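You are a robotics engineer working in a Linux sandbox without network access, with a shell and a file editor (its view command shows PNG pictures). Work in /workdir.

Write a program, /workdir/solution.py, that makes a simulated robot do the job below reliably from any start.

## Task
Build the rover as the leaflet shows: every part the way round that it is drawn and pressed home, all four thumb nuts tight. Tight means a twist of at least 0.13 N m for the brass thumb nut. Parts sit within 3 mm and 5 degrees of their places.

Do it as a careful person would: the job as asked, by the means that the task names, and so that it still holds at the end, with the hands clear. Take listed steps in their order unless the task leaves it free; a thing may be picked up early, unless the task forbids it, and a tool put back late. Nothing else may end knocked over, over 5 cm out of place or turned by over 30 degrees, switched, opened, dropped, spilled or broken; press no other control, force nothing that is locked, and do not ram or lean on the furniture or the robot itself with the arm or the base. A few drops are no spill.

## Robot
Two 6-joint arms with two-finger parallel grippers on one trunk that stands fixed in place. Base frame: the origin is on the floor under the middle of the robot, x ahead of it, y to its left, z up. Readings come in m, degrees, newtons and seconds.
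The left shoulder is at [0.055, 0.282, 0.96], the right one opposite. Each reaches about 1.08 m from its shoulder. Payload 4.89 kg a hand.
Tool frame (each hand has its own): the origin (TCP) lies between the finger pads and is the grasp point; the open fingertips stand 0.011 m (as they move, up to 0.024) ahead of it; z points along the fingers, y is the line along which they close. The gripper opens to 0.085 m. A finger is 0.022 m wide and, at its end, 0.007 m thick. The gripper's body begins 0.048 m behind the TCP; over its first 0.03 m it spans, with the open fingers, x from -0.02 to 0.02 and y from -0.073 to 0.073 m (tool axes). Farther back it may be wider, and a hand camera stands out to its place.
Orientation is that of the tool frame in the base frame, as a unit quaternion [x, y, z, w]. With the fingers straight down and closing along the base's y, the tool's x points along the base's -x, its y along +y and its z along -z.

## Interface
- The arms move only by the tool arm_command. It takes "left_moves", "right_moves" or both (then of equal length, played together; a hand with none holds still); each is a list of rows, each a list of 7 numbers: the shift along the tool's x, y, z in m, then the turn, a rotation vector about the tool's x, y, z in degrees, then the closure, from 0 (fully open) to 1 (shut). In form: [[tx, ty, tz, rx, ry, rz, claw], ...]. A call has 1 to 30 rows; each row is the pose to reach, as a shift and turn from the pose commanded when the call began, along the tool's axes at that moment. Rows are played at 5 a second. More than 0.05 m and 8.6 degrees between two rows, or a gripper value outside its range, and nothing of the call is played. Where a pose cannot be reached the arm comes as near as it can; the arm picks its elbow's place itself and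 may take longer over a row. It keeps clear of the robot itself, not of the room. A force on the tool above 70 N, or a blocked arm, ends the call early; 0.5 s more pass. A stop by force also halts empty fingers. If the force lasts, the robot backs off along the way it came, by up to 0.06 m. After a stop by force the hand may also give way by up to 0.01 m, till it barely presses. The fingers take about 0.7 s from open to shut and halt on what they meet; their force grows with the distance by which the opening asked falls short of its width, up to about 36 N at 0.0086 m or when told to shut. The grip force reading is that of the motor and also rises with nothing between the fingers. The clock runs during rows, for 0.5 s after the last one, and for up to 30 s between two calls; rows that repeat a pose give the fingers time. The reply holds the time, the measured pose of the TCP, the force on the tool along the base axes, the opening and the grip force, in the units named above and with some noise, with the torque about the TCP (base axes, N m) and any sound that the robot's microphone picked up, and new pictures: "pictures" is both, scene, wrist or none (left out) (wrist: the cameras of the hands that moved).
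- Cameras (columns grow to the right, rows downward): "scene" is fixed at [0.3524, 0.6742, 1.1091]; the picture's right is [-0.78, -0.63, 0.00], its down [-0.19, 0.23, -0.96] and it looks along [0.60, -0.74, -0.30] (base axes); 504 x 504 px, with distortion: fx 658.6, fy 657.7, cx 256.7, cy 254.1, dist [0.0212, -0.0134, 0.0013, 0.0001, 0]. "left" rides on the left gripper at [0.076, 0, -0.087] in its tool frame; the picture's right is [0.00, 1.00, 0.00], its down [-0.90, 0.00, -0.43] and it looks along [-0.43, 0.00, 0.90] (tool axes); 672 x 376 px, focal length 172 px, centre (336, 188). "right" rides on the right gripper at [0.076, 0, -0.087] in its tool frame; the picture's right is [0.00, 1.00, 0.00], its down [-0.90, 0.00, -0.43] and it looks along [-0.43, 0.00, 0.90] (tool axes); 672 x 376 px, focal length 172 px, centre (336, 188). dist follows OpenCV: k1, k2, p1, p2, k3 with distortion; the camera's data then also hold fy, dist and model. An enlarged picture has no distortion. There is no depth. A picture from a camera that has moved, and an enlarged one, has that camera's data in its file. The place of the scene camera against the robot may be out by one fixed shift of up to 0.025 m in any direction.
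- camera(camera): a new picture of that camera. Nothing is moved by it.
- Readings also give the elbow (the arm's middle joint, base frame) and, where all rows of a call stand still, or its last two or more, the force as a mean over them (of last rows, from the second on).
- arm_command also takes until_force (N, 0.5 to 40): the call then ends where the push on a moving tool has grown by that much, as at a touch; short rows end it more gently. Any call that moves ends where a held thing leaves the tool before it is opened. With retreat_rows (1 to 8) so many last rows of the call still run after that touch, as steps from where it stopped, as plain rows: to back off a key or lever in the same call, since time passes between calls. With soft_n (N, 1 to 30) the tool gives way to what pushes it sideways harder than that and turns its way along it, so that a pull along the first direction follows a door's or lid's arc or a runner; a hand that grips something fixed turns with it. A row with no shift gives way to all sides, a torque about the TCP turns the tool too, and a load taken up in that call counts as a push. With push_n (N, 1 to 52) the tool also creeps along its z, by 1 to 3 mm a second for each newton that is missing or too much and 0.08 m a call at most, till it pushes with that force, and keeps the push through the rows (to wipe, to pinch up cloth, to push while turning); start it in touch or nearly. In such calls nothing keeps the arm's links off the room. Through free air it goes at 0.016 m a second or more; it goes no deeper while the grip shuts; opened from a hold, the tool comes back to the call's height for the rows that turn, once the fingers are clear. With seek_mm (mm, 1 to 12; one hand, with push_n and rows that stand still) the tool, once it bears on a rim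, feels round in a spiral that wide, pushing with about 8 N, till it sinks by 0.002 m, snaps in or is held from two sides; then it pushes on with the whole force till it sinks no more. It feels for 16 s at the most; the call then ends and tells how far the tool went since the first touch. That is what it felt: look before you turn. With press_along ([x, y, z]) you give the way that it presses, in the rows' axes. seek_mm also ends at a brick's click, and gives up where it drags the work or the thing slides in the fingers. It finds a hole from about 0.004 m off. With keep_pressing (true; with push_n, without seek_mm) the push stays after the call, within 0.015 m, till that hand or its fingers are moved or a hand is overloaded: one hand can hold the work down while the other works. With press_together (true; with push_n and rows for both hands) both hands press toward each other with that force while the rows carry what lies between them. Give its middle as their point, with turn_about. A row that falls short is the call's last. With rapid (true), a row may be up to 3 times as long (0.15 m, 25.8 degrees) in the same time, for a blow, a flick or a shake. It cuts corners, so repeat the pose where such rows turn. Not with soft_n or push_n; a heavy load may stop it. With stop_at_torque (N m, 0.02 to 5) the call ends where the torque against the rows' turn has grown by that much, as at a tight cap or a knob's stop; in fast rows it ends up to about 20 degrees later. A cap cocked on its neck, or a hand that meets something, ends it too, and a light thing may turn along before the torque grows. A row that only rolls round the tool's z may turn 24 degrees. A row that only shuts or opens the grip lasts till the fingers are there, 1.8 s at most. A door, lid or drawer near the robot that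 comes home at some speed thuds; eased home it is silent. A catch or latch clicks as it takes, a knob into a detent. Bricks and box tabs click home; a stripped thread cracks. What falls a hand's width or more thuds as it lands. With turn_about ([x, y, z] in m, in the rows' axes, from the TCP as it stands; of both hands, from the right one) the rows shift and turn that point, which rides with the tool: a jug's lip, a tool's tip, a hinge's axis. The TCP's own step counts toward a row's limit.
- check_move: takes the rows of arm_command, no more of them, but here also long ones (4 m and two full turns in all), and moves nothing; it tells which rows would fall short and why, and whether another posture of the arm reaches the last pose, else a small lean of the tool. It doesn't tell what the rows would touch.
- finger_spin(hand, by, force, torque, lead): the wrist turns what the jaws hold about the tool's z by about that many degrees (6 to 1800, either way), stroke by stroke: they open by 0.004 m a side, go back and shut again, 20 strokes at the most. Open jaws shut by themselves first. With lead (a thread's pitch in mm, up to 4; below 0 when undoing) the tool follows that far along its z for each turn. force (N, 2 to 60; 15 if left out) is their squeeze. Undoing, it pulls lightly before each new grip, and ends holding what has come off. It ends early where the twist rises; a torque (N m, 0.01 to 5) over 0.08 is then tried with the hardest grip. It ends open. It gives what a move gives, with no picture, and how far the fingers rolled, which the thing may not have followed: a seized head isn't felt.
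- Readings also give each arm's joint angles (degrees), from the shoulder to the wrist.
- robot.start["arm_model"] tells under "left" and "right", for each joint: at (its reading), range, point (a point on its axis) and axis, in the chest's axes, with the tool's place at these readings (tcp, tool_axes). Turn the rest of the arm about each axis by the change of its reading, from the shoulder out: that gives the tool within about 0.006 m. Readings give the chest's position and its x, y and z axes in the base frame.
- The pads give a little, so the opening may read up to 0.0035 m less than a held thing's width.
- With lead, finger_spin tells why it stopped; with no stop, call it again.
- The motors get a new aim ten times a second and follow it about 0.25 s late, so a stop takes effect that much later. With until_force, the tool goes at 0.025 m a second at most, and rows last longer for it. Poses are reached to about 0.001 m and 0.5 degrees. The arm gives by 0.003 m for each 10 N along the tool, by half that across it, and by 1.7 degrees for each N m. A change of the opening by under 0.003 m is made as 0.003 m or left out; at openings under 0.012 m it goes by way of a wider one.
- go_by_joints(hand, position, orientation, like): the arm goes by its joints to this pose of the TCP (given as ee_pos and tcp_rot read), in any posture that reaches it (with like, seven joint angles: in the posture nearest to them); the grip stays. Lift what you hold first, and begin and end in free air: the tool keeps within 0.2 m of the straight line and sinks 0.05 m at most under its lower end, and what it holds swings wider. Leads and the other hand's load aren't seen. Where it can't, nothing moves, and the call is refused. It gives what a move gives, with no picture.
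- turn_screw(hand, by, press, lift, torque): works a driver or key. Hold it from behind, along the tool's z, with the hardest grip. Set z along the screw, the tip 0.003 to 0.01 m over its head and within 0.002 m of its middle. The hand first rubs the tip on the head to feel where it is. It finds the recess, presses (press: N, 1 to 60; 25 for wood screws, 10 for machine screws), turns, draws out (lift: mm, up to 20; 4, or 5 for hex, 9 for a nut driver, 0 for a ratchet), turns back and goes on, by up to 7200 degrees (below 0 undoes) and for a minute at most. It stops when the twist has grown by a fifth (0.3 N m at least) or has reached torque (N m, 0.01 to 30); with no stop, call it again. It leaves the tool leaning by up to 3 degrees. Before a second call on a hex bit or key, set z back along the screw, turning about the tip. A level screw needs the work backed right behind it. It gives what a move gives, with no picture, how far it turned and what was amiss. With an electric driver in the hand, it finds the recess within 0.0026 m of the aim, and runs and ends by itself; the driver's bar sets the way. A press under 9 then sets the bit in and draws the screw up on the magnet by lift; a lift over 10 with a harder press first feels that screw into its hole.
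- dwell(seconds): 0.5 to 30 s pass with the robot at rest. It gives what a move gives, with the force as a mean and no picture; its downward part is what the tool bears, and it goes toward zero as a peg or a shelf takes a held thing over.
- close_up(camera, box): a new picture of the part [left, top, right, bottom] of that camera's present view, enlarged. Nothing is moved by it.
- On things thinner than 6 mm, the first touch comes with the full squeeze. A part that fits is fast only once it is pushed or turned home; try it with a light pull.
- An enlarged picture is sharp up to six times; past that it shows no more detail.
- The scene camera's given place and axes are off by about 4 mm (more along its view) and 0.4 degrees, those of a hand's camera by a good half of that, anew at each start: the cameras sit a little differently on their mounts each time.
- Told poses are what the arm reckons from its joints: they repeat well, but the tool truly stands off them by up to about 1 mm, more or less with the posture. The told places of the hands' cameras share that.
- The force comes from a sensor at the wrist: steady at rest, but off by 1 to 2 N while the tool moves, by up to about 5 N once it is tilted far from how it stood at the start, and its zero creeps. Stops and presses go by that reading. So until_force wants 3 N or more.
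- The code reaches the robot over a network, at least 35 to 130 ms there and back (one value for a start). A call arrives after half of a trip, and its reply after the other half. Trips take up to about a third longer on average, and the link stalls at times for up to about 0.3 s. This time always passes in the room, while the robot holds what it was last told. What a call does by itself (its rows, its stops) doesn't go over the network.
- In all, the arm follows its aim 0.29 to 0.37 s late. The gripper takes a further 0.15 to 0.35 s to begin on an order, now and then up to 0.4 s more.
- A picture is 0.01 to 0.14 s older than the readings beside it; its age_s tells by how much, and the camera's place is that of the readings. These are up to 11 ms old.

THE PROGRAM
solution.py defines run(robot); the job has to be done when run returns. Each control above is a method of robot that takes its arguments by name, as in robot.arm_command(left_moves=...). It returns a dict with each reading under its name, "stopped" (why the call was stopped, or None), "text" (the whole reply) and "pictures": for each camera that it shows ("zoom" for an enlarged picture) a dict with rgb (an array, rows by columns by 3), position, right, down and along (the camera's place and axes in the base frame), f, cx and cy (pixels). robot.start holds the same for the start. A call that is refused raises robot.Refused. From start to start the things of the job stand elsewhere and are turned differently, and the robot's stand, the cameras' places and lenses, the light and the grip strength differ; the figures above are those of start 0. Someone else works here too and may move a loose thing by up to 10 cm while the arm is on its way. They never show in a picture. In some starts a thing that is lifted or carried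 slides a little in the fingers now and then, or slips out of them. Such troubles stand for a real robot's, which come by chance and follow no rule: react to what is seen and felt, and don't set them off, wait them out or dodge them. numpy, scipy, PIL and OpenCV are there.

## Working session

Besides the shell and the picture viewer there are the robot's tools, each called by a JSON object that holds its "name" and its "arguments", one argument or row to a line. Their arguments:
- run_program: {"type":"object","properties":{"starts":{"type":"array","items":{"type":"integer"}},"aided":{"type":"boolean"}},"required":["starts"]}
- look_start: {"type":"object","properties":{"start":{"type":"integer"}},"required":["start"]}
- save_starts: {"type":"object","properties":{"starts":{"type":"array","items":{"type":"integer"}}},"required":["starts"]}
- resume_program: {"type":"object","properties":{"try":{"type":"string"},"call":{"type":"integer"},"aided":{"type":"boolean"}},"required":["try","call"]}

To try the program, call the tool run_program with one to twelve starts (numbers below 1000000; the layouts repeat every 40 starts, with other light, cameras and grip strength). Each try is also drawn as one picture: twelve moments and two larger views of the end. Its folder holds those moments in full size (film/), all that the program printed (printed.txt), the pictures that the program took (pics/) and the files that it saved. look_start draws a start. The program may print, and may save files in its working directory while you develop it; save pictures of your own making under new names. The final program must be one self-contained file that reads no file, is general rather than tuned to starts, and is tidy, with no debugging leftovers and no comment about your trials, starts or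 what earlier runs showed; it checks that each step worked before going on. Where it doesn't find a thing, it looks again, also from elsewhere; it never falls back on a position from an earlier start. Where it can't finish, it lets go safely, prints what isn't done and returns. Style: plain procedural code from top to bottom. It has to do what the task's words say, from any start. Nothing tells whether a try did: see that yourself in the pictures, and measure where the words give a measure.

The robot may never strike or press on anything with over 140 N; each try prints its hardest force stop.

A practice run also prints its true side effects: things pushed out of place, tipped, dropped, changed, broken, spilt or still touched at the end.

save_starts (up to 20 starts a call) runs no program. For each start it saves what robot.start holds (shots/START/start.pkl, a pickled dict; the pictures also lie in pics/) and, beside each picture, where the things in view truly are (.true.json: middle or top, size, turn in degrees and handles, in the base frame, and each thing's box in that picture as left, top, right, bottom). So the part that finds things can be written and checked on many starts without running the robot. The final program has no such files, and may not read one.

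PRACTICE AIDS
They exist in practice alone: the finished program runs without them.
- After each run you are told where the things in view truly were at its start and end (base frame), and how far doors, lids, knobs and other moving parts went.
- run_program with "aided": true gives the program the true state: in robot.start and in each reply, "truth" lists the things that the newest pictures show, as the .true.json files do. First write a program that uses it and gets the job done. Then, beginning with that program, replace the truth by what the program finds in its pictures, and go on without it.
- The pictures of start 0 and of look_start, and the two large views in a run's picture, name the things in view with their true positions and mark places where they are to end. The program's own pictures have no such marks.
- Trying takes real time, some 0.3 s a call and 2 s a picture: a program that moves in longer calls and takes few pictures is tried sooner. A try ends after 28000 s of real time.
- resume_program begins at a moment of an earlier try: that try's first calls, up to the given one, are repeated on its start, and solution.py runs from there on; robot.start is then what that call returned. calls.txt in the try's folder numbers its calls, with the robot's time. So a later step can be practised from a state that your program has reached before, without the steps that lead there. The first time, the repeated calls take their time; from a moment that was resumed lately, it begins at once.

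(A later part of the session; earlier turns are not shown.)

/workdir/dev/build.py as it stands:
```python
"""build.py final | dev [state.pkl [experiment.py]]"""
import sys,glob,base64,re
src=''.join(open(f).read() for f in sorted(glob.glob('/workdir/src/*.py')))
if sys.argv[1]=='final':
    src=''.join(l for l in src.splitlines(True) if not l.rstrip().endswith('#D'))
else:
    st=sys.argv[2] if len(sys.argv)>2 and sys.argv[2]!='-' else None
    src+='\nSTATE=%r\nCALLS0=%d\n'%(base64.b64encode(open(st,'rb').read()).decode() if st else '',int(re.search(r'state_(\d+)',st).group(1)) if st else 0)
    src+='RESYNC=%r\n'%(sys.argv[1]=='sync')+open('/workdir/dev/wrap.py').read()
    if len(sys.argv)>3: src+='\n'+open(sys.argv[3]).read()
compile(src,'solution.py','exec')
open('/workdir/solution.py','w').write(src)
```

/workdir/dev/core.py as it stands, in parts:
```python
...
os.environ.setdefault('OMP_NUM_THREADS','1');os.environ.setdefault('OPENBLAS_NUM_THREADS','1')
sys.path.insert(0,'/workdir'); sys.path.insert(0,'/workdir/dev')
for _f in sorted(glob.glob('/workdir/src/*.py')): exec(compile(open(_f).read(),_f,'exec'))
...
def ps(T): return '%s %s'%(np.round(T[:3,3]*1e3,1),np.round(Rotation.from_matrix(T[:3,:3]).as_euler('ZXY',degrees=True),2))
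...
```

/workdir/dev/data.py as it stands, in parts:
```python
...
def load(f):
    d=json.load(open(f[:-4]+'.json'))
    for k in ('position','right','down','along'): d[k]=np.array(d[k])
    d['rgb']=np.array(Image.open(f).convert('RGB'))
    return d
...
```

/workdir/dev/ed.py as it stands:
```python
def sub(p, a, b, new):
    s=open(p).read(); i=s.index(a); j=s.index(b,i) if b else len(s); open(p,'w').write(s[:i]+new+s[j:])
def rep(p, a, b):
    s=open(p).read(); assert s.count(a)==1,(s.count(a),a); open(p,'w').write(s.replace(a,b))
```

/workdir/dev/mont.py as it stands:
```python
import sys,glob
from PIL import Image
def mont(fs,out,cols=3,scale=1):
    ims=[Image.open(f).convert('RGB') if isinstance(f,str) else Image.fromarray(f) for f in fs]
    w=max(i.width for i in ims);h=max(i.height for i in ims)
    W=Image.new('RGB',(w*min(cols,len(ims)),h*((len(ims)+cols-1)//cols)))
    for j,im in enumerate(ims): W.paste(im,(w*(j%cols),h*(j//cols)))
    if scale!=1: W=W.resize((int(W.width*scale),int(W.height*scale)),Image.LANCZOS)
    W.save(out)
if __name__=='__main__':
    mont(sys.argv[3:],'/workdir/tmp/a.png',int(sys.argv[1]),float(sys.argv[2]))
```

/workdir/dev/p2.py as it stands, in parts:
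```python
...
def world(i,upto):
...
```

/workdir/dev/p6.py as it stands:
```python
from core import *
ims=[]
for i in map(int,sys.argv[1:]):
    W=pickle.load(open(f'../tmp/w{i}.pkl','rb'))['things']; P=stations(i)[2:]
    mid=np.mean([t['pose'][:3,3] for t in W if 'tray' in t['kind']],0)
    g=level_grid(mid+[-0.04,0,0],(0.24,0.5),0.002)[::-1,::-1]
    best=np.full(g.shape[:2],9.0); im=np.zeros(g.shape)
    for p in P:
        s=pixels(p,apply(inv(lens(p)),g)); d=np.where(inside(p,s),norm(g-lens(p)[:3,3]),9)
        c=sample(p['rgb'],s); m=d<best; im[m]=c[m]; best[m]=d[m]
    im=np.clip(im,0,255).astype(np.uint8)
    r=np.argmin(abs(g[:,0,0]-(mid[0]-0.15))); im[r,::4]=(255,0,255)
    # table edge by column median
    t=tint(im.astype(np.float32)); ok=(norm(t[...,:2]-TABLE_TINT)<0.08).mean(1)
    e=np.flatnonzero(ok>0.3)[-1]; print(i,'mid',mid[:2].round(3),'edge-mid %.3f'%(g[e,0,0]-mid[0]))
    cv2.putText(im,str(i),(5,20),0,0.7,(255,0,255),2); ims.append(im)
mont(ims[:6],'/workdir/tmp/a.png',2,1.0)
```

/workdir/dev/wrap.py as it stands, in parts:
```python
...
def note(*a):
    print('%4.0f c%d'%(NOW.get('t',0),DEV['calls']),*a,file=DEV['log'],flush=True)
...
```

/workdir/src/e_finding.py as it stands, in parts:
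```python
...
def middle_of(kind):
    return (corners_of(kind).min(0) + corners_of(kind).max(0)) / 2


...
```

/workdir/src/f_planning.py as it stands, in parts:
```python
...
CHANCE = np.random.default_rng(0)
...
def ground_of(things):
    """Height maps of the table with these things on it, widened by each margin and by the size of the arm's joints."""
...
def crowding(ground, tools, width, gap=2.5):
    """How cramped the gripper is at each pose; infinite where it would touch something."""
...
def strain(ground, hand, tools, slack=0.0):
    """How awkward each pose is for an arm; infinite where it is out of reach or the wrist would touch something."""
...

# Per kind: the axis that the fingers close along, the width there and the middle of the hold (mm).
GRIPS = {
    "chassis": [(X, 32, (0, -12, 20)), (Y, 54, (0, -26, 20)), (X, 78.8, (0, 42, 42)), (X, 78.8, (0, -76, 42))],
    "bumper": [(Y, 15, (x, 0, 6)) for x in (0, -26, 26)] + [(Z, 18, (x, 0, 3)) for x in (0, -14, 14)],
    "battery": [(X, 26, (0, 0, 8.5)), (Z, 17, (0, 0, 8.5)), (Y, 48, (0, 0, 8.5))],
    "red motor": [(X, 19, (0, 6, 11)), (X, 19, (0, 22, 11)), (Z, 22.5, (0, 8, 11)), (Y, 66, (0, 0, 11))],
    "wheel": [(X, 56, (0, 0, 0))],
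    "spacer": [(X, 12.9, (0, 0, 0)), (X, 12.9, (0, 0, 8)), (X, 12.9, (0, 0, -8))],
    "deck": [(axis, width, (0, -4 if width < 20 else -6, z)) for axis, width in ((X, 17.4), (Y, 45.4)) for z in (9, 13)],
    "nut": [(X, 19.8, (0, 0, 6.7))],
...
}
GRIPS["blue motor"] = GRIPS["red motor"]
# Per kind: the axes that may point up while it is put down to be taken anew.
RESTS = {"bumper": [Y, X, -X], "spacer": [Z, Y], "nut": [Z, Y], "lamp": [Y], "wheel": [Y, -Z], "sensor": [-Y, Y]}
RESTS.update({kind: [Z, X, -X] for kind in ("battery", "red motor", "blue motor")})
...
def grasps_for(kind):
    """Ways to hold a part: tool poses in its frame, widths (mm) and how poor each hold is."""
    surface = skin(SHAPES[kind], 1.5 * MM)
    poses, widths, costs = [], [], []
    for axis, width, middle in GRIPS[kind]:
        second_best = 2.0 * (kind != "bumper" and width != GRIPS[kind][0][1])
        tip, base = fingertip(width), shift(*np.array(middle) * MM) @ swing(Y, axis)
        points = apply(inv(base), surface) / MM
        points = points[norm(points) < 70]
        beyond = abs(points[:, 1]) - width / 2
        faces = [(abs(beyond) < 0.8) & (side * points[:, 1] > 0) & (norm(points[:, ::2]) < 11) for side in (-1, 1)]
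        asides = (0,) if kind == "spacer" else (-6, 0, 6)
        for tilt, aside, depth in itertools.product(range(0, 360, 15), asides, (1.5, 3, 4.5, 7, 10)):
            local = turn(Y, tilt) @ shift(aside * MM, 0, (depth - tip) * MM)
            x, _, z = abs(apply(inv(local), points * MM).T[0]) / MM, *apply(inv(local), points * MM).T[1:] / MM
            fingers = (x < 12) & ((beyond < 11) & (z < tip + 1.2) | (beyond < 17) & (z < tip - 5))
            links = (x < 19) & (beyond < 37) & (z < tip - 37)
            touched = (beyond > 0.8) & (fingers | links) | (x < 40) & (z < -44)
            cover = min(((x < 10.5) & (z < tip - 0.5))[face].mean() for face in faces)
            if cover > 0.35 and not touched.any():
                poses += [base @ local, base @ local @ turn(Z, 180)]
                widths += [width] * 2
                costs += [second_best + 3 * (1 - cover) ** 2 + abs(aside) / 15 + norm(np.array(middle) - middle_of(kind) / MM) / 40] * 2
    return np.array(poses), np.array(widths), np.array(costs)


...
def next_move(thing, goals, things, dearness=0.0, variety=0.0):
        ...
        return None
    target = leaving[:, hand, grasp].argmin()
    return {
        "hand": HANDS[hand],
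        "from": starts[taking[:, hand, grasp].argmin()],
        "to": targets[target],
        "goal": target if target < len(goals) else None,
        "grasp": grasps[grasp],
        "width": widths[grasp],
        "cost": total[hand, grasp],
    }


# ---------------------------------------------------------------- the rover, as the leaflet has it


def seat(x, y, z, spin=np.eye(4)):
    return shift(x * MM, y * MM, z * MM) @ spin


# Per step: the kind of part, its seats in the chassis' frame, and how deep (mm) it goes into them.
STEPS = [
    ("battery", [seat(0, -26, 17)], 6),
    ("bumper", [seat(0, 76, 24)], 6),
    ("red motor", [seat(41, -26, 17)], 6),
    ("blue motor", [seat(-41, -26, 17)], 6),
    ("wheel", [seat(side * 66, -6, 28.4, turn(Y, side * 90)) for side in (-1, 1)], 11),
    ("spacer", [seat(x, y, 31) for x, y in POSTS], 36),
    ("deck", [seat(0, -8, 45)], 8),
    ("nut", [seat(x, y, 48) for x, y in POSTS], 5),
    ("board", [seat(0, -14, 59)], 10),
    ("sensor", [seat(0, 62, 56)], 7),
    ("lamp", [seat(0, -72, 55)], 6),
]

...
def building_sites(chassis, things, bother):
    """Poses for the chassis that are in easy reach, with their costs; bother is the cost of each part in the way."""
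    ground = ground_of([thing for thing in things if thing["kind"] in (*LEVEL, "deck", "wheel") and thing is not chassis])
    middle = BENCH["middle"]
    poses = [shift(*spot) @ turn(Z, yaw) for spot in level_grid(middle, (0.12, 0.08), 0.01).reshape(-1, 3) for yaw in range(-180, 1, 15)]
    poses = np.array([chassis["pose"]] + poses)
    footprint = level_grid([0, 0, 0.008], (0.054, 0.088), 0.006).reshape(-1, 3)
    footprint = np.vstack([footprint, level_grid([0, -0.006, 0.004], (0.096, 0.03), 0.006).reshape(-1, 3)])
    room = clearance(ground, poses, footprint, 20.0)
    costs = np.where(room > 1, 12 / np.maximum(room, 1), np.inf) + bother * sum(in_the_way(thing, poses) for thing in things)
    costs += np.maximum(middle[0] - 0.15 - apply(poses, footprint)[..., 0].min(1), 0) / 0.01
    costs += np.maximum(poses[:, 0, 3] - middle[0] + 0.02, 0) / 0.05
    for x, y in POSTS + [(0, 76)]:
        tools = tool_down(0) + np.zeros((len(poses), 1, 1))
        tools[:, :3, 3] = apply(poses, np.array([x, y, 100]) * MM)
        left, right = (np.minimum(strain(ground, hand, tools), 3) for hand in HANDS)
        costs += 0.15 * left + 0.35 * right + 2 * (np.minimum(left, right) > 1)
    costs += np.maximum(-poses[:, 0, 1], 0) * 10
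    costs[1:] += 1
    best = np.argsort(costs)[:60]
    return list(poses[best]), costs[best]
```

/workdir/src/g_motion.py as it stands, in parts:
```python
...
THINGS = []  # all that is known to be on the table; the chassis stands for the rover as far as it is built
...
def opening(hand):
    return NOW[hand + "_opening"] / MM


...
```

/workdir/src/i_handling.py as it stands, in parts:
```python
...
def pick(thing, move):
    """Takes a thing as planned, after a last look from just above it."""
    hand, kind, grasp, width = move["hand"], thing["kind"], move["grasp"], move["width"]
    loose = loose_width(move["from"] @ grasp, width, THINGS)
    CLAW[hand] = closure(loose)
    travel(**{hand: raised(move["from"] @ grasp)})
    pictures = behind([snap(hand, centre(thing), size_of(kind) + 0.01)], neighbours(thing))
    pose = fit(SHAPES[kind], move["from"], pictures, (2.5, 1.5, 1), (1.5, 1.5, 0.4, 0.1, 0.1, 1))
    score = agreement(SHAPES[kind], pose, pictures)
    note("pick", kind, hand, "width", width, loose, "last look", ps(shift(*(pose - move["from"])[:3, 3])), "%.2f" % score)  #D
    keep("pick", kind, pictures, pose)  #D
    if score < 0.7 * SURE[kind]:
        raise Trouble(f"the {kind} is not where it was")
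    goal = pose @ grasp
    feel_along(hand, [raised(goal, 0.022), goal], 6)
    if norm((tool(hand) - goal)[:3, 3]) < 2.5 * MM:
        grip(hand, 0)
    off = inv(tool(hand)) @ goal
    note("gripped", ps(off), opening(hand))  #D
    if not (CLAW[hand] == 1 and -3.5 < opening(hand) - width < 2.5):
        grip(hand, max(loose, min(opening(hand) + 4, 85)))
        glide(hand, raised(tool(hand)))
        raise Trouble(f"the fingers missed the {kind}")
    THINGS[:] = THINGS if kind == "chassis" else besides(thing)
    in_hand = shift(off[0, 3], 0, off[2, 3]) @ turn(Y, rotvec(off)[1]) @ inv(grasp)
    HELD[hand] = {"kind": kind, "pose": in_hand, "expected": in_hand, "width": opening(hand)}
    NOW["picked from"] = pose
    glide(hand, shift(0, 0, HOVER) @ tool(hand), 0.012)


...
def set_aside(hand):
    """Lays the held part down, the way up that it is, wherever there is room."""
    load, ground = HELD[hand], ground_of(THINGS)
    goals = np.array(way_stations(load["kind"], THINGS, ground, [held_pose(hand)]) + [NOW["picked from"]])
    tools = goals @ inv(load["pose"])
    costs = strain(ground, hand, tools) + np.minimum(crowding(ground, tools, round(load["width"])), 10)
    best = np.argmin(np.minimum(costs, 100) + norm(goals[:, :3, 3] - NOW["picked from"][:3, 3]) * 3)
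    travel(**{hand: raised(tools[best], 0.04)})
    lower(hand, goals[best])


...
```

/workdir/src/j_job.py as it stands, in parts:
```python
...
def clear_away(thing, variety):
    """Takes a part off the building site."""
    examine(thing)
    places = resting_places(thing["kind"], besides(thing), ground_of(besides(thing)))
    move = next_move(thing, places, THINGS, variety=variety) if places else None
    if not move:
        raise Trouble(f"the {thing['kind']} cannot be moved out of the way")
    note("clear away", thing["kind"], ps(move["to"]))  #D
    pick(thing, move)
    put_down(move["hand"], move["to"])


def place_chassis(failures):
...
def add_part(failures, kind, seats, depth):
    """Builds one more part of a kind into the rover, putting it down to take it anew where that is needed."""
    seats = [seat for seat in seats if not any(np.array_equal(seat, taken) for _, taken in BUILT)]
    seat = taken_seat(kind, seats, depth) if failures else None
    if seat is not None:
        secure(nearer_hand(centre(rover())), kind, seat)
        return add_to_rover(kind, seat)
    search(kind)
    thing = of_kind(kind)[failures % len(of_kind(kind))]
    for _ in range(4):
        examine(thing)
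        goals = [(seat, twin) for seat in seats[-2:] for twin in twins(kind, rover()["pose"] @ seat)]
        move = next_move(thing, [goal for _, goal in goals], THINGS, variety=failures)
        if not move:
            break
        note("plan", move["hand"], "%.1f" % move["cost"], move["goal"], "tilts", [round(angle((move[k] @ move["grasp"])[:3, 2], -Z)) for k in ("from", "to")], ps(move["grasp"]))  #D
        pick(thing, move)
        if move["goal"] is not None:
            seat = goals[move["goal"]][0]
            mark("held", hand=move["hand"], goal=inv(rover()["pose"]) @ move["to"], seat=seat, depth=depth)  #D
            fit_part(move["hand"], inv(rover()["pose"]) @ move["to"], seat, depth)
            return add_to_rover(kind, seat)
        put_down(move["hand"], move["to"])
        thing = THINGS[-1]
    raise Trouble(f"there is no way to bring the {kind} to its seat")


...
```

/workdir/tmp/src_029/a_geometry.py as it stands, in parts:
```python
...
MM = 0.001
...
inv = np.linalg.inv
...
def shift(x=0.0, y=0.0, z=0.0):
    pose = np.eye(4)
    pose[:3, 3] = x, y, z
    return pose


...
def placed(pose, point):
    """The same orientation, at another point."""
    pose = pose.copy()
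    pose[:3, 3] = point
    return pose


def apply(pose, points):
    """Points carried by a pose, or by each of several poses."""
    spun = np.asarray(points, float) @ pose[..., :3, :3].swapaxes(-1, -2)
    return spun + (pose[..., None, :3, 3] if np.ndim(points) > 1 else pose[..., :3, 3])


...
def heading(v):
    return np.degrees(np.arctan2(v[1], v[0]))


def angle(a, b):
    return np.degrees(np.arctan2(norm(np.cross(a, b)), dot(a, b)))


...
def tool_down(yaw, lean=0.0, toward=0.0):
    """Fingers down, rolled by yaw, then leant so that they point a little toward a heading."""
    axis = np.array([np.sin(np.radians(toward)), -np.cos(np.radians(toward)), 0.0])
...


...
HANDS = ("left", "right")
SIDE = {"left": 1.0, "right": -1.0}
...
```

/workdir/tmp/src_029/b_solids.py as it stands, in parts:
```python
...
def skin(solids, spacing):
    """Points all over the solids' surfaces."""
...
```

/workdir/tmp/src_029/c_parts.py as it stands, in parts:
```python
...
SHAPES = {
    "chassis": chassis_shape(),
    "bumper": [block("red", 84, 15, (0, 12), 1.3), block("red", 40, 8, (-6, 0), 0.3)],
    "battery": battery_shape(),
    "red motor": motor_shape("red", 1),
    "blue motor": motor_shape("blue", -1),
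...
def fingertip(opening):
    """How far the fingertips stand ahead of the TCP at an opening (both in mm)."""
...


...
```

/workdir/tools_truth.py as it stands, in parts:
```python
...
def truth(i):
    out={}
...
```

View /workdir/tmp/a.png

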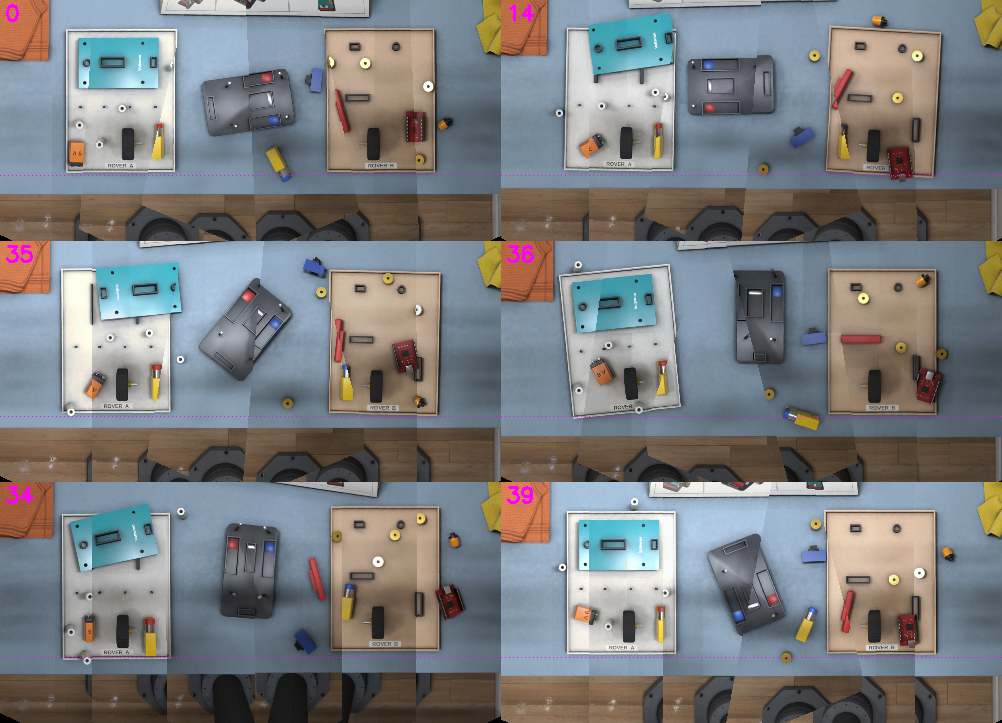

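```bash
cd /workdir; cat > tmp/e.py <<'EOF'
import sys; sys.path.insert(0,'/workdir/dev')
from ed import *
F='/workdir/src/f_planning.py'
rep(F,'''middle[0] - 0.15 - apply(poses, footprint)[..., 0].min(1), 0) / 0.01''','''middle[0] - 0.158 - apply(poses, footprint)[..., 0].min(1), 0) / 0.007''')
rep(F,'''        costs += 0.15 * left + 0.35 * right + 2 * (np.minimum(left, right) > 1)
''','''        costs += 0.1 * left + 0.3 * right + np.where(tools[:, 1, 3] > poses[:, 1, 3], left, right) ** 2 / 3
''')
EOF
python tmp/e.py; cd dev; (python p1.py 0 14 35 36 39 7 15 2 > ../tmp/p1a.txt 2>&1 &); python p1.py 30 33 13 25 12 3 4 6 > ../tmp/p1b.txt 2>&1; sleep 15; cat ../tmp/p1a.txt ../tmp/p1b.txt | grep -v chassis | sort -n | sed 's/([0-9]*\/[0-9]*)//g' | cut -c1-260
```

```text
0: site 5.2 l11.2 [825. -21.] y90 w78 [blue motor 2] |bat L5 |bum R27> R15> R7{r3} |red L5 |blu R3 |whe L3 R4 |spa L2 L3 L3 L5 |dec L9 |nut R7 R12> R2 R2 R14> L3 |boa R2 |sen R7{r3} |lam R10 25s
2: site 3.9 l7.5 [784.  85.] y-90 w32 |bat L4 |bum R3{l3} |red L4 |blu R5 |whe L3 R3 |spa L3 L3 L3 L3 |dec L3 |nut R11> R2 L3 R3 R15> L2 |boa R3 |sen L12{l3} |lam R9 14s
3: site 2.7 r6.4 [773.  32.] y90 w32 |bat L6 |bum R3{r3} |red L4 |blu R4 |whe L3 R4 |spa L3 L2 L3 L4 |dec L3 |nut R2 R3 R2 R13> R3 |boa R3 |sen L21> R6{r3} |lam R18> R6 15s
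4: site 2.8 r7.2 [788. -59.] y90 w32 |bat L7 |bum R3{r3} |red L4 |blu R4 |whe L3 R3 |spa L2 L3 L3 L4 |dec L4 |nut R3 R12> R2 R3 R12> R3 |boa R2 |sen R6{r3} |lam R8 18s
6: site 3.1 r7.5 [793. -51.] y-90 w32 |bat L4 |bum R3{l3} |red L4 |blu R4 |whe L3 R3 |spa L3 L2 L4 L4 |dec L3 |nut R2 R3 R3 R13> L3 |boa R3 |sen R7{l3} |lam R8 16s
7: site 4.3 l8.4 [826.  21.] y-90 w32 |bat L4 |bum R3{l3} |red L4 |blu R16> R4 |whe L3 R4 |spa L3 L5 L3 L5 |dec L4 |nut R13> R2 R4 R12> R3 L3 |boa R3 |sen L24> L6{l3} |lam R14 21s
12: site 3.4 l7.1 [800.  25.] y-90 w32 |bat L4 |bum R18> R6{l3} |red L4 |blu L4 |whe L3 R4 |spa L3 L3 L3 L3 |dec L3 |nut R3 R19> L2 R3 R13> L2 |boa R13> R2 |sen R9{l3} |lam R8 24s
13: site 4.2 l7.9 [776.  99.] y90 w32 |bat L4 |bum R4{r3} |red L4 |blu R4 |whe L3 R3 |spa L3 L3 L3 L3 |dec L3 |nut R3 R3 R14> R2 L3 |boa R3 |sen R14> R6{r3} |lam R15> R6 20s
14: site 5.9 l12.3 [815.  63.] y90 w32 [nut 2] |bat L4 |bum R19> L7{r3} |red L4 |blu R4 |whe L3 R4 |spa L3 L2 L3 L3 |dec L7 |nut R3 R3 R12> R2 R21> L12> L2 |boa R3 |sen R6{r3} |lam R18> R6 20s
15: site 7.1 r13.3 [825.  31.] y90 w78 [blue motor 2] [sensor 2] |bat L5 |bum L19> L6{r3} |red L4 |blu R3 |whe L3 R4 |spa L3 L3 L3 L4 |dec L5 |nut R4 R3 R2 L5 |boa R3 |sen R6{r3} |lam R19> L6 17s
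25: site 4.2 l7.9 [783.  91.] y75 w32 |bat L4 |bum R5{r3} |red L4 |blu R4 |whe L3 R4 |spa L3 L2 R8 L3 |dec L3 |nut R12> L3 R3 R14> R2 R3 |boa R2 |sen NONE{r3} |lam R8 15s
30: site 5.4 r10.8 [820.  36.] y-90 w78 [nut 3] |bat L4 |bum R19> R7{l3} |red L4 |blu R5 |whe L4 R4 |spa L3 L3 L3 L3 |dec L6 |nut R2 R3 R6 R15> L2 |boa R3 |sen R30> R16> L7{l3} |lam R8 26s
33: site 4.2 l8.5 [824.  20.] y-90 w32 |bat L6 |bum R18> R6{l3} |red L4 |blu R5 |whe R3 L4 |spa L4 L3 L3 L3 |dec NONE |nut R11> R2 R12> R3 R4 L3 |boa R4 |sen R16> L6{l3} |lam R16> R6 26s
35: site 4.7 l9.9 [809. -18.] y90 w78 [nut 2] |bat L5 |bum R28> R17> R6{r3} |red L4 |blu R4 |whe L3 R4 |spa L2 L3 L3 L4 |dec L6 |nut R2 R3 R12> R2 R13> L3 |boa R3 |sen R26> R6{r3} |lam R7 29s
36: site 5.3 r10.7 [826. -22.] y-90 w78 [nut 2] |bat L5 |bum R3{l3} |red L4 |blu R4 |whe L3 R4 |spa L4 L2 L3 L3 |dec L4 |nut R2 R3 R5{r6} R13> L3 |boa R3 |sen R17> L6{l3} |lam R8 14s
39: site 4.3 l8.0 [778. 110.] y-90 w32 |bat L4 |bum R18> R6{l3} |red L4 |blu L4 |whe L3 R3 |spa L2 L3 L3 L3 |dec L3 |nut R2 R3 R13> L2 R12> L3 |boa R3 |sen L19> L6{l3} |lam R15> R6 28s
```

```bash
cd /workdir/dev; cat p3.py p5.py; python p3.py sensor:25 bumper:31 deck:33 deck:0 sensor:30 bumper:35; python p5.py sensor:25 bumper:31 deck:33
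```

```text
from p2 import *
def crop(i,kind,r=0.045):
    W,ch,t,goals=world(i,kind); pics=showing(stations(i)[2:],centre(t)); out=[]
    W0=pickle.load(open(f'../tmp/w{i}.pkl','rb')); CORRECTION.update(W0.get('corr',{}))
    p=min(pics,key=lambda p:norm(lens(p)[:3,3]-centre(t)))
    c=pixels(p,apply(inv(lens(p)),centre(t))); d=r*p['f']/norm(lens(p)[:3,3]-centre(t))
    im=draw(p,[(SHAPES[kind],t['pose'])],1.0)
    im=cv2.warpAffine(im,np.array([[160/d,0,160-c[0]*160/d],[0,160/d,160-c[1]*160/d]]),(320,320),flags=cv2.INTER_CUBIC)
    cv2.putText(im,'%d %s'%(i,kind),(5,20),0,0.6,(255,0,255),2)
    print(i,kind,ps(t['pose']),'foot %.1f'%((foot(kind,t['pose'])-floor_at(W,centre(t)))*1e3),'near',[(o['kind'],round(norm(centre(o)-centre(t))*1e3)) for o in W if o is not t and norm(centre(o)-centre(t))<0.08])
    return im
if __name__=='__main__':
    ims=[crop(int(a.split(':')[1]),a.split(':')[0]) for a in sys.argv[1:]]
    mont(ims,'/workdir/tmp/a.png',4,1.0)
from p2 import *
def why(i,kind):
    W,ch,t,goals=world(i,kind); g=ground_of([o for o in W if o is not t]); grasps,widths,poor=grasps_for(kind)
    tools=(np.array(twins(kind,t['pose']))[:,None]@grasps); w=np.broadcast_to(widths,tools.shape[:2]).ravel(); tools=tools.reshape(-1,4,4)
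    fair=(angle(tools[:,:3,2],-Z)<61)&(abs(tools[:,2,1])<0.6)
    for ww in sorted(set(widths)):
        T=tools[fair&(w==ww)]
        if not len(T): print(i,kind,ww,'none fair'); continue
        st=np.array([(strain(g,h,T)<np.inf)&(strain(g,h,shift(0,0,.04)@T,.8)<np.inf) for h in HANDS]); tips,rest=gripper_points(ww,2.5)
        a=clearance(g,T,tips,2.0); b=clearance(g,T,rest); ok=st.any(0); fr=(a>1.2)&(b>3.5)
        print(i,kind,ww,'fair',len(T),'reach',st.sum(1),'tips ok',(a>1.2).sum(),'rest ok',(b>3.5).sum(),'best tips among reach',a[ok].max() if ok.any() else None,'min stretch among free',[np.round(posture(h,T[fr])['stretch'].min(),3) for h in HANDS] if fr.any() else None,'y',T[0,:3,1])
for a in sys.argv[1:]: why(int(a.split(':')[1]),a.split(':')[0])
25 sensor [933.2 -92.6 753.7] [  60.21  -88.86 -130.19] foot 0.0 near []
31 bumper [ 920.4 -185.8  752.3] [-94.9   47.83  -2.22] foot 0.0 near [('nut', 52)]
33 deck [1032.7  289.2  747.9] [68.55  9.04  0.31] foot -4.9 near []
0 deck [956.8 246.8 757.6] [-179.8    -0.63   -0.84] foot 11.0 near [('white tray', 74)]
30 sensor [958.9 -69.9 757.3] [  97.18  -69.05 -146.09] foot -5.0 near []
35 bumper [ 870.9 -151.1  753.7] [ -19.3    86.44 -167.08] foot 0.0 near []
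25 sensor 13.5 none fair
25 sensor 31.0 fair 252 reach [24 42] tips ok 2 rest ok 150 best tips among reach 0.0 min stretch among free [np.float64(0.917), np.float64(0.827)] y [ 0.18 -0.98 -0.01]
25 sensor 44.8 fair 270 reach [0 0] tips ok 117 rest ok 232 best tips among reach None min stretch among free [np.float64(0.804), np.float64(0.813)] y [-0.98 -0.18  0.02]
31 bumper 15 none fair
31 bumper 18 none fair
33 deck 17.4 fair 42 reach [0 0] tips ok 42 rest ok 42 best tips among reach None min stretch among free [np.float64(0.853), np.float64(1.087)] y [ 0.36  0.93 -0.01]
33 deck 45.4 fair 66 reach [0 0] tips ok 58 rest ok 64 best tips among reach None min stretch among free [np.float64(0.877), np.float64(0.977)] y [-0.92  0.36  0.16]
```

View /workdir/tmp/a.png

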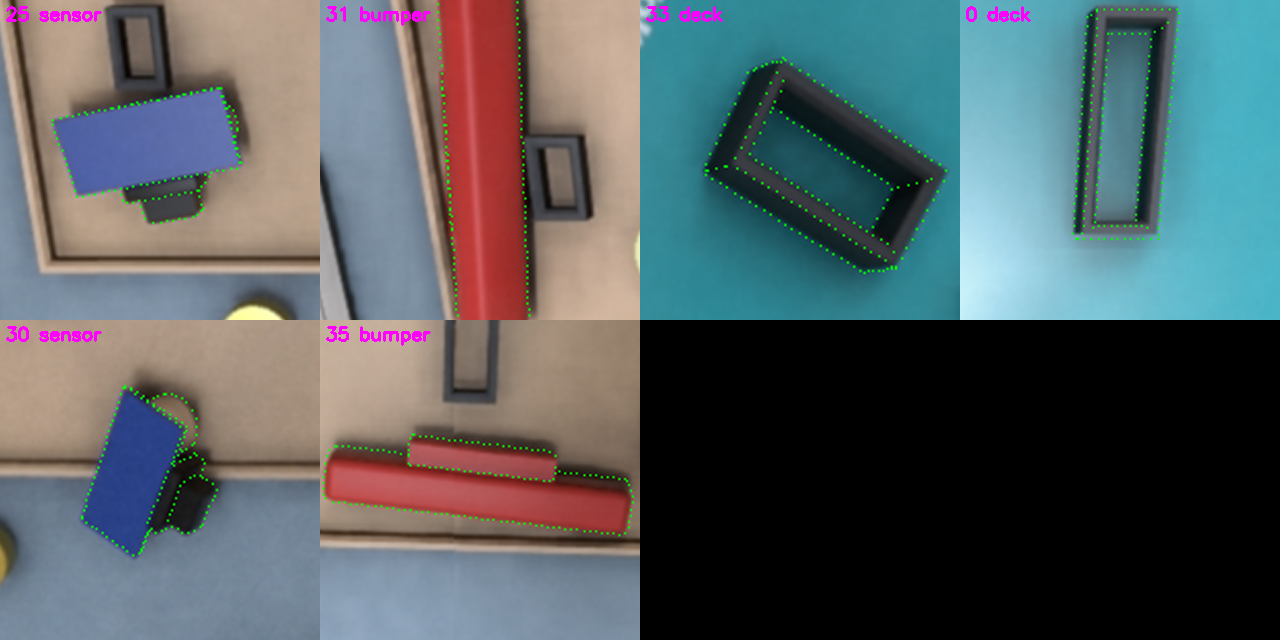

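```bash
cd /workdir; cat > tmp/e.py <<'EOF'
import sys; sys.path.insert(0,'/workdir/dev')
from ed import *
H='/workdir/src/i_handling.py'; J='/workdir/src/j_job.py'; F='/workdir/src/f_planning.py'
rep(F,'''GRIPS["blue motor"] = GRIPS["red motor"]
''','''GRIPS["blue motor"] = GRIPS["red motor"]
GRIPS["deck"] += [(X, 19, (0, 70, 10)), (Y, 13, (0, 70, 10)), (X, 14.6, (0, -64, 10)), (Y, 14.6, (0, -64, 10))]
''')
rep(F,'''        "width": widths[grasp],
        "cost": total[hand, grasp],
    }
''','''        "width": widths[grasp],
        "slack": 3.5,
        "cost": total[hand, grasp],
    }


def rough_move(thing, things, variety):
    """A way to take hold of an awkwardly lying part across whatever comes between the fingers, if there is one."""
    ground = ground_of([other for other in things if other is not thing])
    surface, middle = (apply(thing["pose"], points) for points in (skin(SHAPES[thing["kind"]], MM), middle_of(thing["kind"])))
    moves = []
    for hand, yaw, lean in itertools.product(HANDS, range(0, 360, 10), (0, 12, 24, 36)):
        base = placed(tool_down(yaw, lean, heading(middle - [0.06, 0.42 * SIDE[hand], 0])), middle)
        x, y, z = apply(inv(base), surface).T / MM
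        for aside, depth in itertools.product((-27, -18, -9, 0, 9, 18, 27), (-4, -2, 0, 2, 4, 6)):
            between = abs(x - aside) < 12
            held = y[(abs(x - aside) < 8) & (z < depth - 1)]
            if len(held) < 60 or np.ptp(y[between]) > min(np.ptp(held) + 2.5, 70) or z.min() < depth - 36:
                continue
            width = round(np.ptp(y[between]))
            pose = base @ shift(*np.array([aside, y[between].min() + width / 2, depth - fingertip(width)]) * MM)
            cost = strain(ground, hand, np.array([pose, shift(0, 0, 0.04) @ pose])).max() + crowding(ground, pose[None], width)[0]
            cost += width / 8 + abs(aside) / 15 + lean / 30 - depth / 4 + variety * CHANCE.random()
            moves.append({"hand": hand, "from": thing["pose"], "grasp": inv(thing["pose"]) @ pose, "width": width, "slack": width - 4, "cost": cost})
    return min((move for move in moves if move["cost"] < np.inf), key=lambda move: move["cost"], default=None)
''')
rep(H,'''-3.5 < opening(hand) - width < 2.5''','''-move["slack"] < opening(hand) - width < 2.5''')
rep(H,'''    best = np.argmin(np.minimum(costs, 100)''','''    costs[-1] += 15
    best = np.argmin(np.minimum(costs, 100)''')
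rep(J,'''        if not move:
            break
''','''        if not move:
            move = rough_move(thing, THINGS, failures)
            if move:
                note("rough", move["hand"], move["width"], move["cost"], ps(move["grasp"]))  #D
                pick(thing, move)
            break
''')
rep(J,'''f"there is no way to bring the {kind} to its seat"''','''f"the {kind} cannot be brought to its seat from where it lay"''')
EOF
python tmp/e.py; cd dev; cat p2.py | head -14; cat > p7.py <<'EOF'
from p2 import *
for a in sys.argv[1:]:
    kind,i=a.split(':'); W,ch,t,goals=world(int(i),kind); t0=time.time(); m=rough_move(t,W,0)
    if m:
        T=m['from']@m['grasp']; print(a,m['hand'],m['width'],'%.1f'%m['cost'],ps(m['grasp']),'tilt %.0f'%angle(T[:3,2],-Z),'tip z %.1f'%(apply(T,[0,0,fingertip(m['width'])*MM])[2]*1e3),'%.0fs'%(time.time()-t0))
    else: print(a,None)
EOF
python p7.py sensor:25 bumper:31 sensor:30 bumper:35 lamp:1 nut:14 board:12 "blue motor:7" battery:0; python p1.py 33 0 14 | sed 's/.*|spa//'
```

```text
from p1 import *
def world(i,upto):
    SHAPES['chassis']=list(BASE); corners_of.cache_clear()
    W=pickle.load(open(f'../tmp/w{i}.pkl','rb'))['things']; ch=[t for t in W if t['kind']=='chassis'][0]
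    BENCH.update({'middle':np.mean([t['pose'][:3,3] for t in W if 'tray' in t['kind']],0),'half width':0.6})
    for t in W:
        if t['kind'] not in LEVEL and t['kind']!='deck':
            f=floor_at(W,t['pose'][:3,3]); d=f-foot(t['kind'],t['pose'])
            if abs(d)<.004 or d>0: t['pose']=shift(0,0,d)@t['pose']
    if upto=='chassis': return W,ch
    BENCH['site']=np.eye(4); G,c=building_sites(ch,W,1.2); m=next_move(ch,G,W,c)
    if m: clear(W,m); ch['pose']=m['to']
    for kind,seats,_ in STEPS:
        if kind==upto: return W,ch,[t for t in W if t['kind']==kind][0],[p for st in seats for p in twins(kind,ch['pose']@st)]
sensor:25 right 20 4.7 [-17.3 -26.1  15.3] [-171.28  -86.64  164.2 ] tilt 24 tip z 757.7 5s
bumper:31 right 20 5.6 [27.5 14.6 18.2] [ 174.86   47.82 -177.68] tilt 0 tip z 752.3 2s
sensor:30 right 32 5.5 [  0.3 -16.1  -0.6] [ 19.18 -57.65 -12.03] tilt 24 tip z 751.5 2s
bumper:35 right 20 4.1 [ 0.4 25.7  1.5] [ 45.71  84.96 -46.4 ] tilt 0 tip z 755.5 2s
lamp:1 right 18 3.2 [ 1.5 21.7  5.3] [-93.86  -2.36  84.95] tilt 0 tip z 752.1 3s
nut:14 right 20 2.9 [ 0.4  1.5 25.2] [172.47   4.14 179.42] tilt 0 tip z 746.9 4s
board:12 right 42 6.4 [-5.5 -0.8 15.8] [ 87.83 -26.42 178.12] tilt 0 tip z 746.7 4s
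blue motor:7 right 19 4.4 [-0.4  0.1 37. ] [-89.79   0.51 179.82] tilt 0 tip z 753.4 2s
battery:0 left 27 4.3 [-0.2 -0.1 29.9] [ 92.61  -1.11 179.71] tilt 0 tip z 751.9 4s
{'chassis': 704, 'bumper': 4056, 'battery': 2134, 'red motor': 2880, 'wheel': 720, 'spacer': 720, 'deck': 146, 'nut': 720, 'board': 1258, 'lamp': 1436, 'sensor': 1470, 'blue motor': 2880} 7.744582176208496 [544, 1167]
 L4(15/15) L3 L3 L3(11/15) |dec NONE |nut R11> R2 R12(15/15)> R3 R4 L3 |boa R4 |sen R16(29/30)> L6(45/45){l3} |lam R16> R6(60/30) 25s
 L2 L3(14/15) L3(15/15) L5(30/30) |dec L9 |nut R7 R12(16/15)> R2 R2 R14(11/15)> L3 |boa R2 |sen R7(58/30){r3} |lam R10(50/45) 28s
 L3 L2 L3 L3(15/15) |dec L7(14/15) |nut R3 R3 R12(15/15)> R2 R21(15/15)> L12(30/30)> L2 |boa R3(16/15) |sen R6(44/45){r3} |lam R18(30/0)> R6(60/30) 26s
```

```bash
cd /workdir/dev; python p5.py deck:33; python - <<'EOF'
from core import *
g,w,c=grasps_for('deck')
for ww in sorted(set(w)):
    t=np.round(angle(g[w==ww][:,:3,2],-Z)); print(ww,dict(zip(*np.unique(t,return_counts=True))),c[w==ww].min().round(1), np.unique(np.round(apply(g[w==ww],[0,0,fingertip(ww)*MM])[:,2]*1e3,1)))
W=pickle.load(open('../tmp/w33.pkl','rb'))['things']
for t in W:
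    if t['kind'] in ('deck','leaflet','white tray'): print(t['kind'],ps(t['pose']),t['score'])
print([t for t in truth(33) if 'deck' in t['name']])
EOF
```

```text
33 deck 13.0 fair 2 reach [0 0] tips ok 2 rest ok 2 best tips among reach None min stretch among free [np.float64(0.852), np.float64(1.087)] y [-0.92  0.36  0.16]
33 deck 14.6 fair 12 reach [0 0] tips ok 12 rest ok 12 best tips among reach None min stretch among free [np.float64(0.855), np.float64(1.088)] y [ 0.36  0.93 -0.01]
33 deck 17.4 fair 42 reach [0 0] tips ok 42 rest ok 42 best tips among reach None min stretch among free [np.float64(0.853), np.float64(1.087)] y [ 0.36  0.93 -0.01]
33 deck 19.0 fair 2 reach [0 0] tips ok 2 rest ok 2 best tips among reach None min stretch among free [np.float64(0.852), np.float64(1.087)] y [ 0.36  0.93 -0.01]
33 deck 45.4 fair 66 reach [0 0] tips ok 58 rest ok 64 best tips among reach None min stretch among free [np.float64(0.877), np.float64(0.977)] y [-0.92  0.36  0.16]
13.0 {np.float64(0.0): np.int64(2)} 4.6 [5.5]
14.6 {np.float64(0.0): np.int64(6), np.float64(15.0): np.int64(4), np.float64(30.0): np.int64(2), np.float64(75.0): np.int64(2), np.float64(90.0): np.int64(8)} 4.3 [ 5.5  7.2 10.4 14.6 16. ]
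17.4 {np.float64(0.0): np.int64(22), np.float64(15.0): np.int64(18), np.float64(30.0): np.int64(2)} 0.4 [4.5 6.  7.1 7.5 7.6 7.7 7.8 8.5 8.7 9.9]
19.0 {np.float64(0.0): np.int64(2), np.float64(90.0): np.int64(4)} 4.7 [ 5.5 16. ]
45.4 {np.float64(0.0): np.int64(28), np.float64(15.0): np.int64(22), np.float64(30.0): np.int64(8), np.float64(45.0): np.int64(4), np.float64(60.0): np.int64(4), np.float64(75.0): np.int64(8)} 2.3 [ 4.5  6.   7.5  7.6  7.7  7.8  8.5  8.7  9.9 10.1 10.4 12.3 14.7 16.2 17. ]
white tray [883.4 240.2 740. ] [-89.44   0.    -0.  ] 0.28032951944192497
leaflet [1075.3  -85.1  740. ] [0.74 0.   0.  ] 0.3484453875648025
deck [1032.7  289.2  747.9] [68.55  9.04  0.31] 0.46953787586272167
[{'name': 'teal deck', 'centre': [1.033, 0.289, 0.759], 'size': [0.096, 0.16, 0.014], 'yaw': -112.0, 'tilt': 9, 'foot_top_z': [0.74, 0.778], 'box': [500, 260, 544, 281]}]
```

```bash
cd /workdir; cat > tmp/e.py <<'EOF'
import sys; sys.path.insert(0,'/workdir/dev')
from ed import *
F='/workdir/src/f_planning.py'
rep(F,'''GRIPS["deck"] += [(X, 19, (0, 70, 10)), (Y, 13, (0, 70, 10)), (X, 14.6, (0, -64, 10)), (Y, 14.6, (0, -64, 10))]
''','')
rep(F,'''[(axis, width, (0, -4 if width < 20 else -6, z)) for axis, width in ((X, 17.4), (Y, 45.4)) for z in (9, 13)],''','''[(axis, width, (0, y, z)) for axis, width, y in SOCKETS for z in (9, 11, 12, 13, 14)],''')
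rep(F,'''# Per kind: the axis that the fingers close along,''','''# The holds on the deck's sockets: closing axis, width and place along the deck (mm).
SOCKETS = [(X, 17.4, -4), (X, 17.4, 8), (X, 17.4, -18), (Y, 45.4, -6), (X, 19, 70), (Y, 13, 70), (X, 14.6, -64), (Y, 14.6, -64)]
# Per kind: the axis that the fingers close along,''')
rep(F,'''            fingers = (x < 12) & ((beyond < 11) & (z < tip + 1.2) | (beyond < 17) & (z < tip - 5))
''','''            fingers = (x < 12) & ((beyond < 11) & (z < tip + 1.2 - np.maximum(x - 10, 0)) | (beyond < 17) & (z < tip - 5))
''')
EOF
python tmp/e.py; cd dev; python p5.py deck:33; python - <<'EOF'
from core import *
g,w,c=grasps_for('deck')
for ww in sorted(set(w)):
    t=np.round(angle(g[w==ww][:,:3,2],-Z)); print(ww,np.unique(t,return_counts=True),c[w==ww].min().round(1))
EOF
python p1.py 33 0 | sed 's/.*|spa//'
```

```text
33 deck 13.0 fair 48 reach [2 0] tips ok 48 rest ok 48 best tips among reach 12.0 min stretch among free [np.float64(0.808), np.float64(0.945)] y [-0.92  0.36  0.16]
33 deck 14.6 fair 196 reach [8 0] tips ok 170 rest ok 185 best tips among reach 7.460117340087891 min stretch among free [np.float64(0.783), np.float64(1.011)] y [ 0.36  0.93 -0.01]
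33 deck 17.4 fair 462 reach [82  0] tips ok 455 rest ok 462 best tips among reach 12.0 min stretch among free [np.float64(0.707), np.float64(1.016)] y [ 0.36  0.93 -0.01]
33 deck 19.0 fair 46 reach [16  0] tips ok 46 rest ok 46 best tips among reach 12.0 min stretch among free [np.float64(0.656), np.float64(0.994)] y [ 0.36  0.93 -0.01]
33 deck 45.4 fair 224 reach [0 0] tips ok 206 rest ok 211 best tips among reach None min stretch among free [np.float64(0.877), np.float64(0.976)] y [-0.92  0.36  0.16]
13.0 (array([ 0., 15., 45., 75.]), array([30, 14,  4, 10])) 4.3
14.6 (array([ 0., 15., 30., 45., 60., 75., 90.]), array([54, 48, 32, 46, 24, 20, 16])) 4.0
17.4 (array([ 0., 15., 30., 45., 60., 75.]), array([152, 170,  68,  44,  54,  14])) 0.4
19.0 (array([  0.,  15.,  30.,  45.,  60.,  75.,  90., 105.]), array([22, 16,  4,  2,  2,  4, 12,  4])) 4.3
45.4 (array([ 0., 15., 30., 45., 60., 75.]), array([60, 70, 38, 30, 26, 40])) 2.3
{'chassis': 704, 'bumper': 4056, 'battery': 2134, 'red motor': 2880, 'wheel': 720, 'spacer': 720, 'deck': 1130, 'nut': 720, 'board': 1258, 'lamp': 1436, 'sensor': 1482, 'blue motor': 2880} 19.10822606086731 [544, 1167]
 L4(15/15) L3 L3 L3(11/15) |dec L13(21/30)> L3 |nut R11> R2 R12(15/15)> R3 R4 L3 |boa R4 |sen R16(29/30)> L6(45/45){l3} |lam R16> R6(60/30) 31s
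 L2 L3(14/15) L3(15/15) L5(30/30) |dec L8 |nut R7 R12(16/15)> R2 R2 R14(11/15)> L3 |boa R2 |sen R7(58/30){r3} |lam R10(50/45) 32s
```

```bash
cd /workdir; python dev/build.py dev && python dev/build.py final && python -c "
import ast,builtins,sys
src=open('solution.py').read(); t=ast.parse(src)
import symtable
def walk(s,out):
    for sym in s.get_symbols():
        if sym.is_global() and sym.is_referenced(): out.add(sym.get_name())
    for c in s.get_children(): walk(c,out)
    return out
top=symtable.symtable(src,'s','exec'); defined={s.get_name() for s in top.get_symbols() if s.is_assigned() or s.is_imported()}
used=walk(top,set())|{s.get_name() for s in top.get_symbols() if s.is_referenced()}
print('undefined',used-defined-set(dir(builtins))); print('unused',defined-used); print(len(src.splitlines()),max(map(len,src.splitlines())))
" | tee tmp/chk.txt; python dev/build.py dev
```

```text
undefined set()
unused {'wrap', 'run'}
2054 149
```

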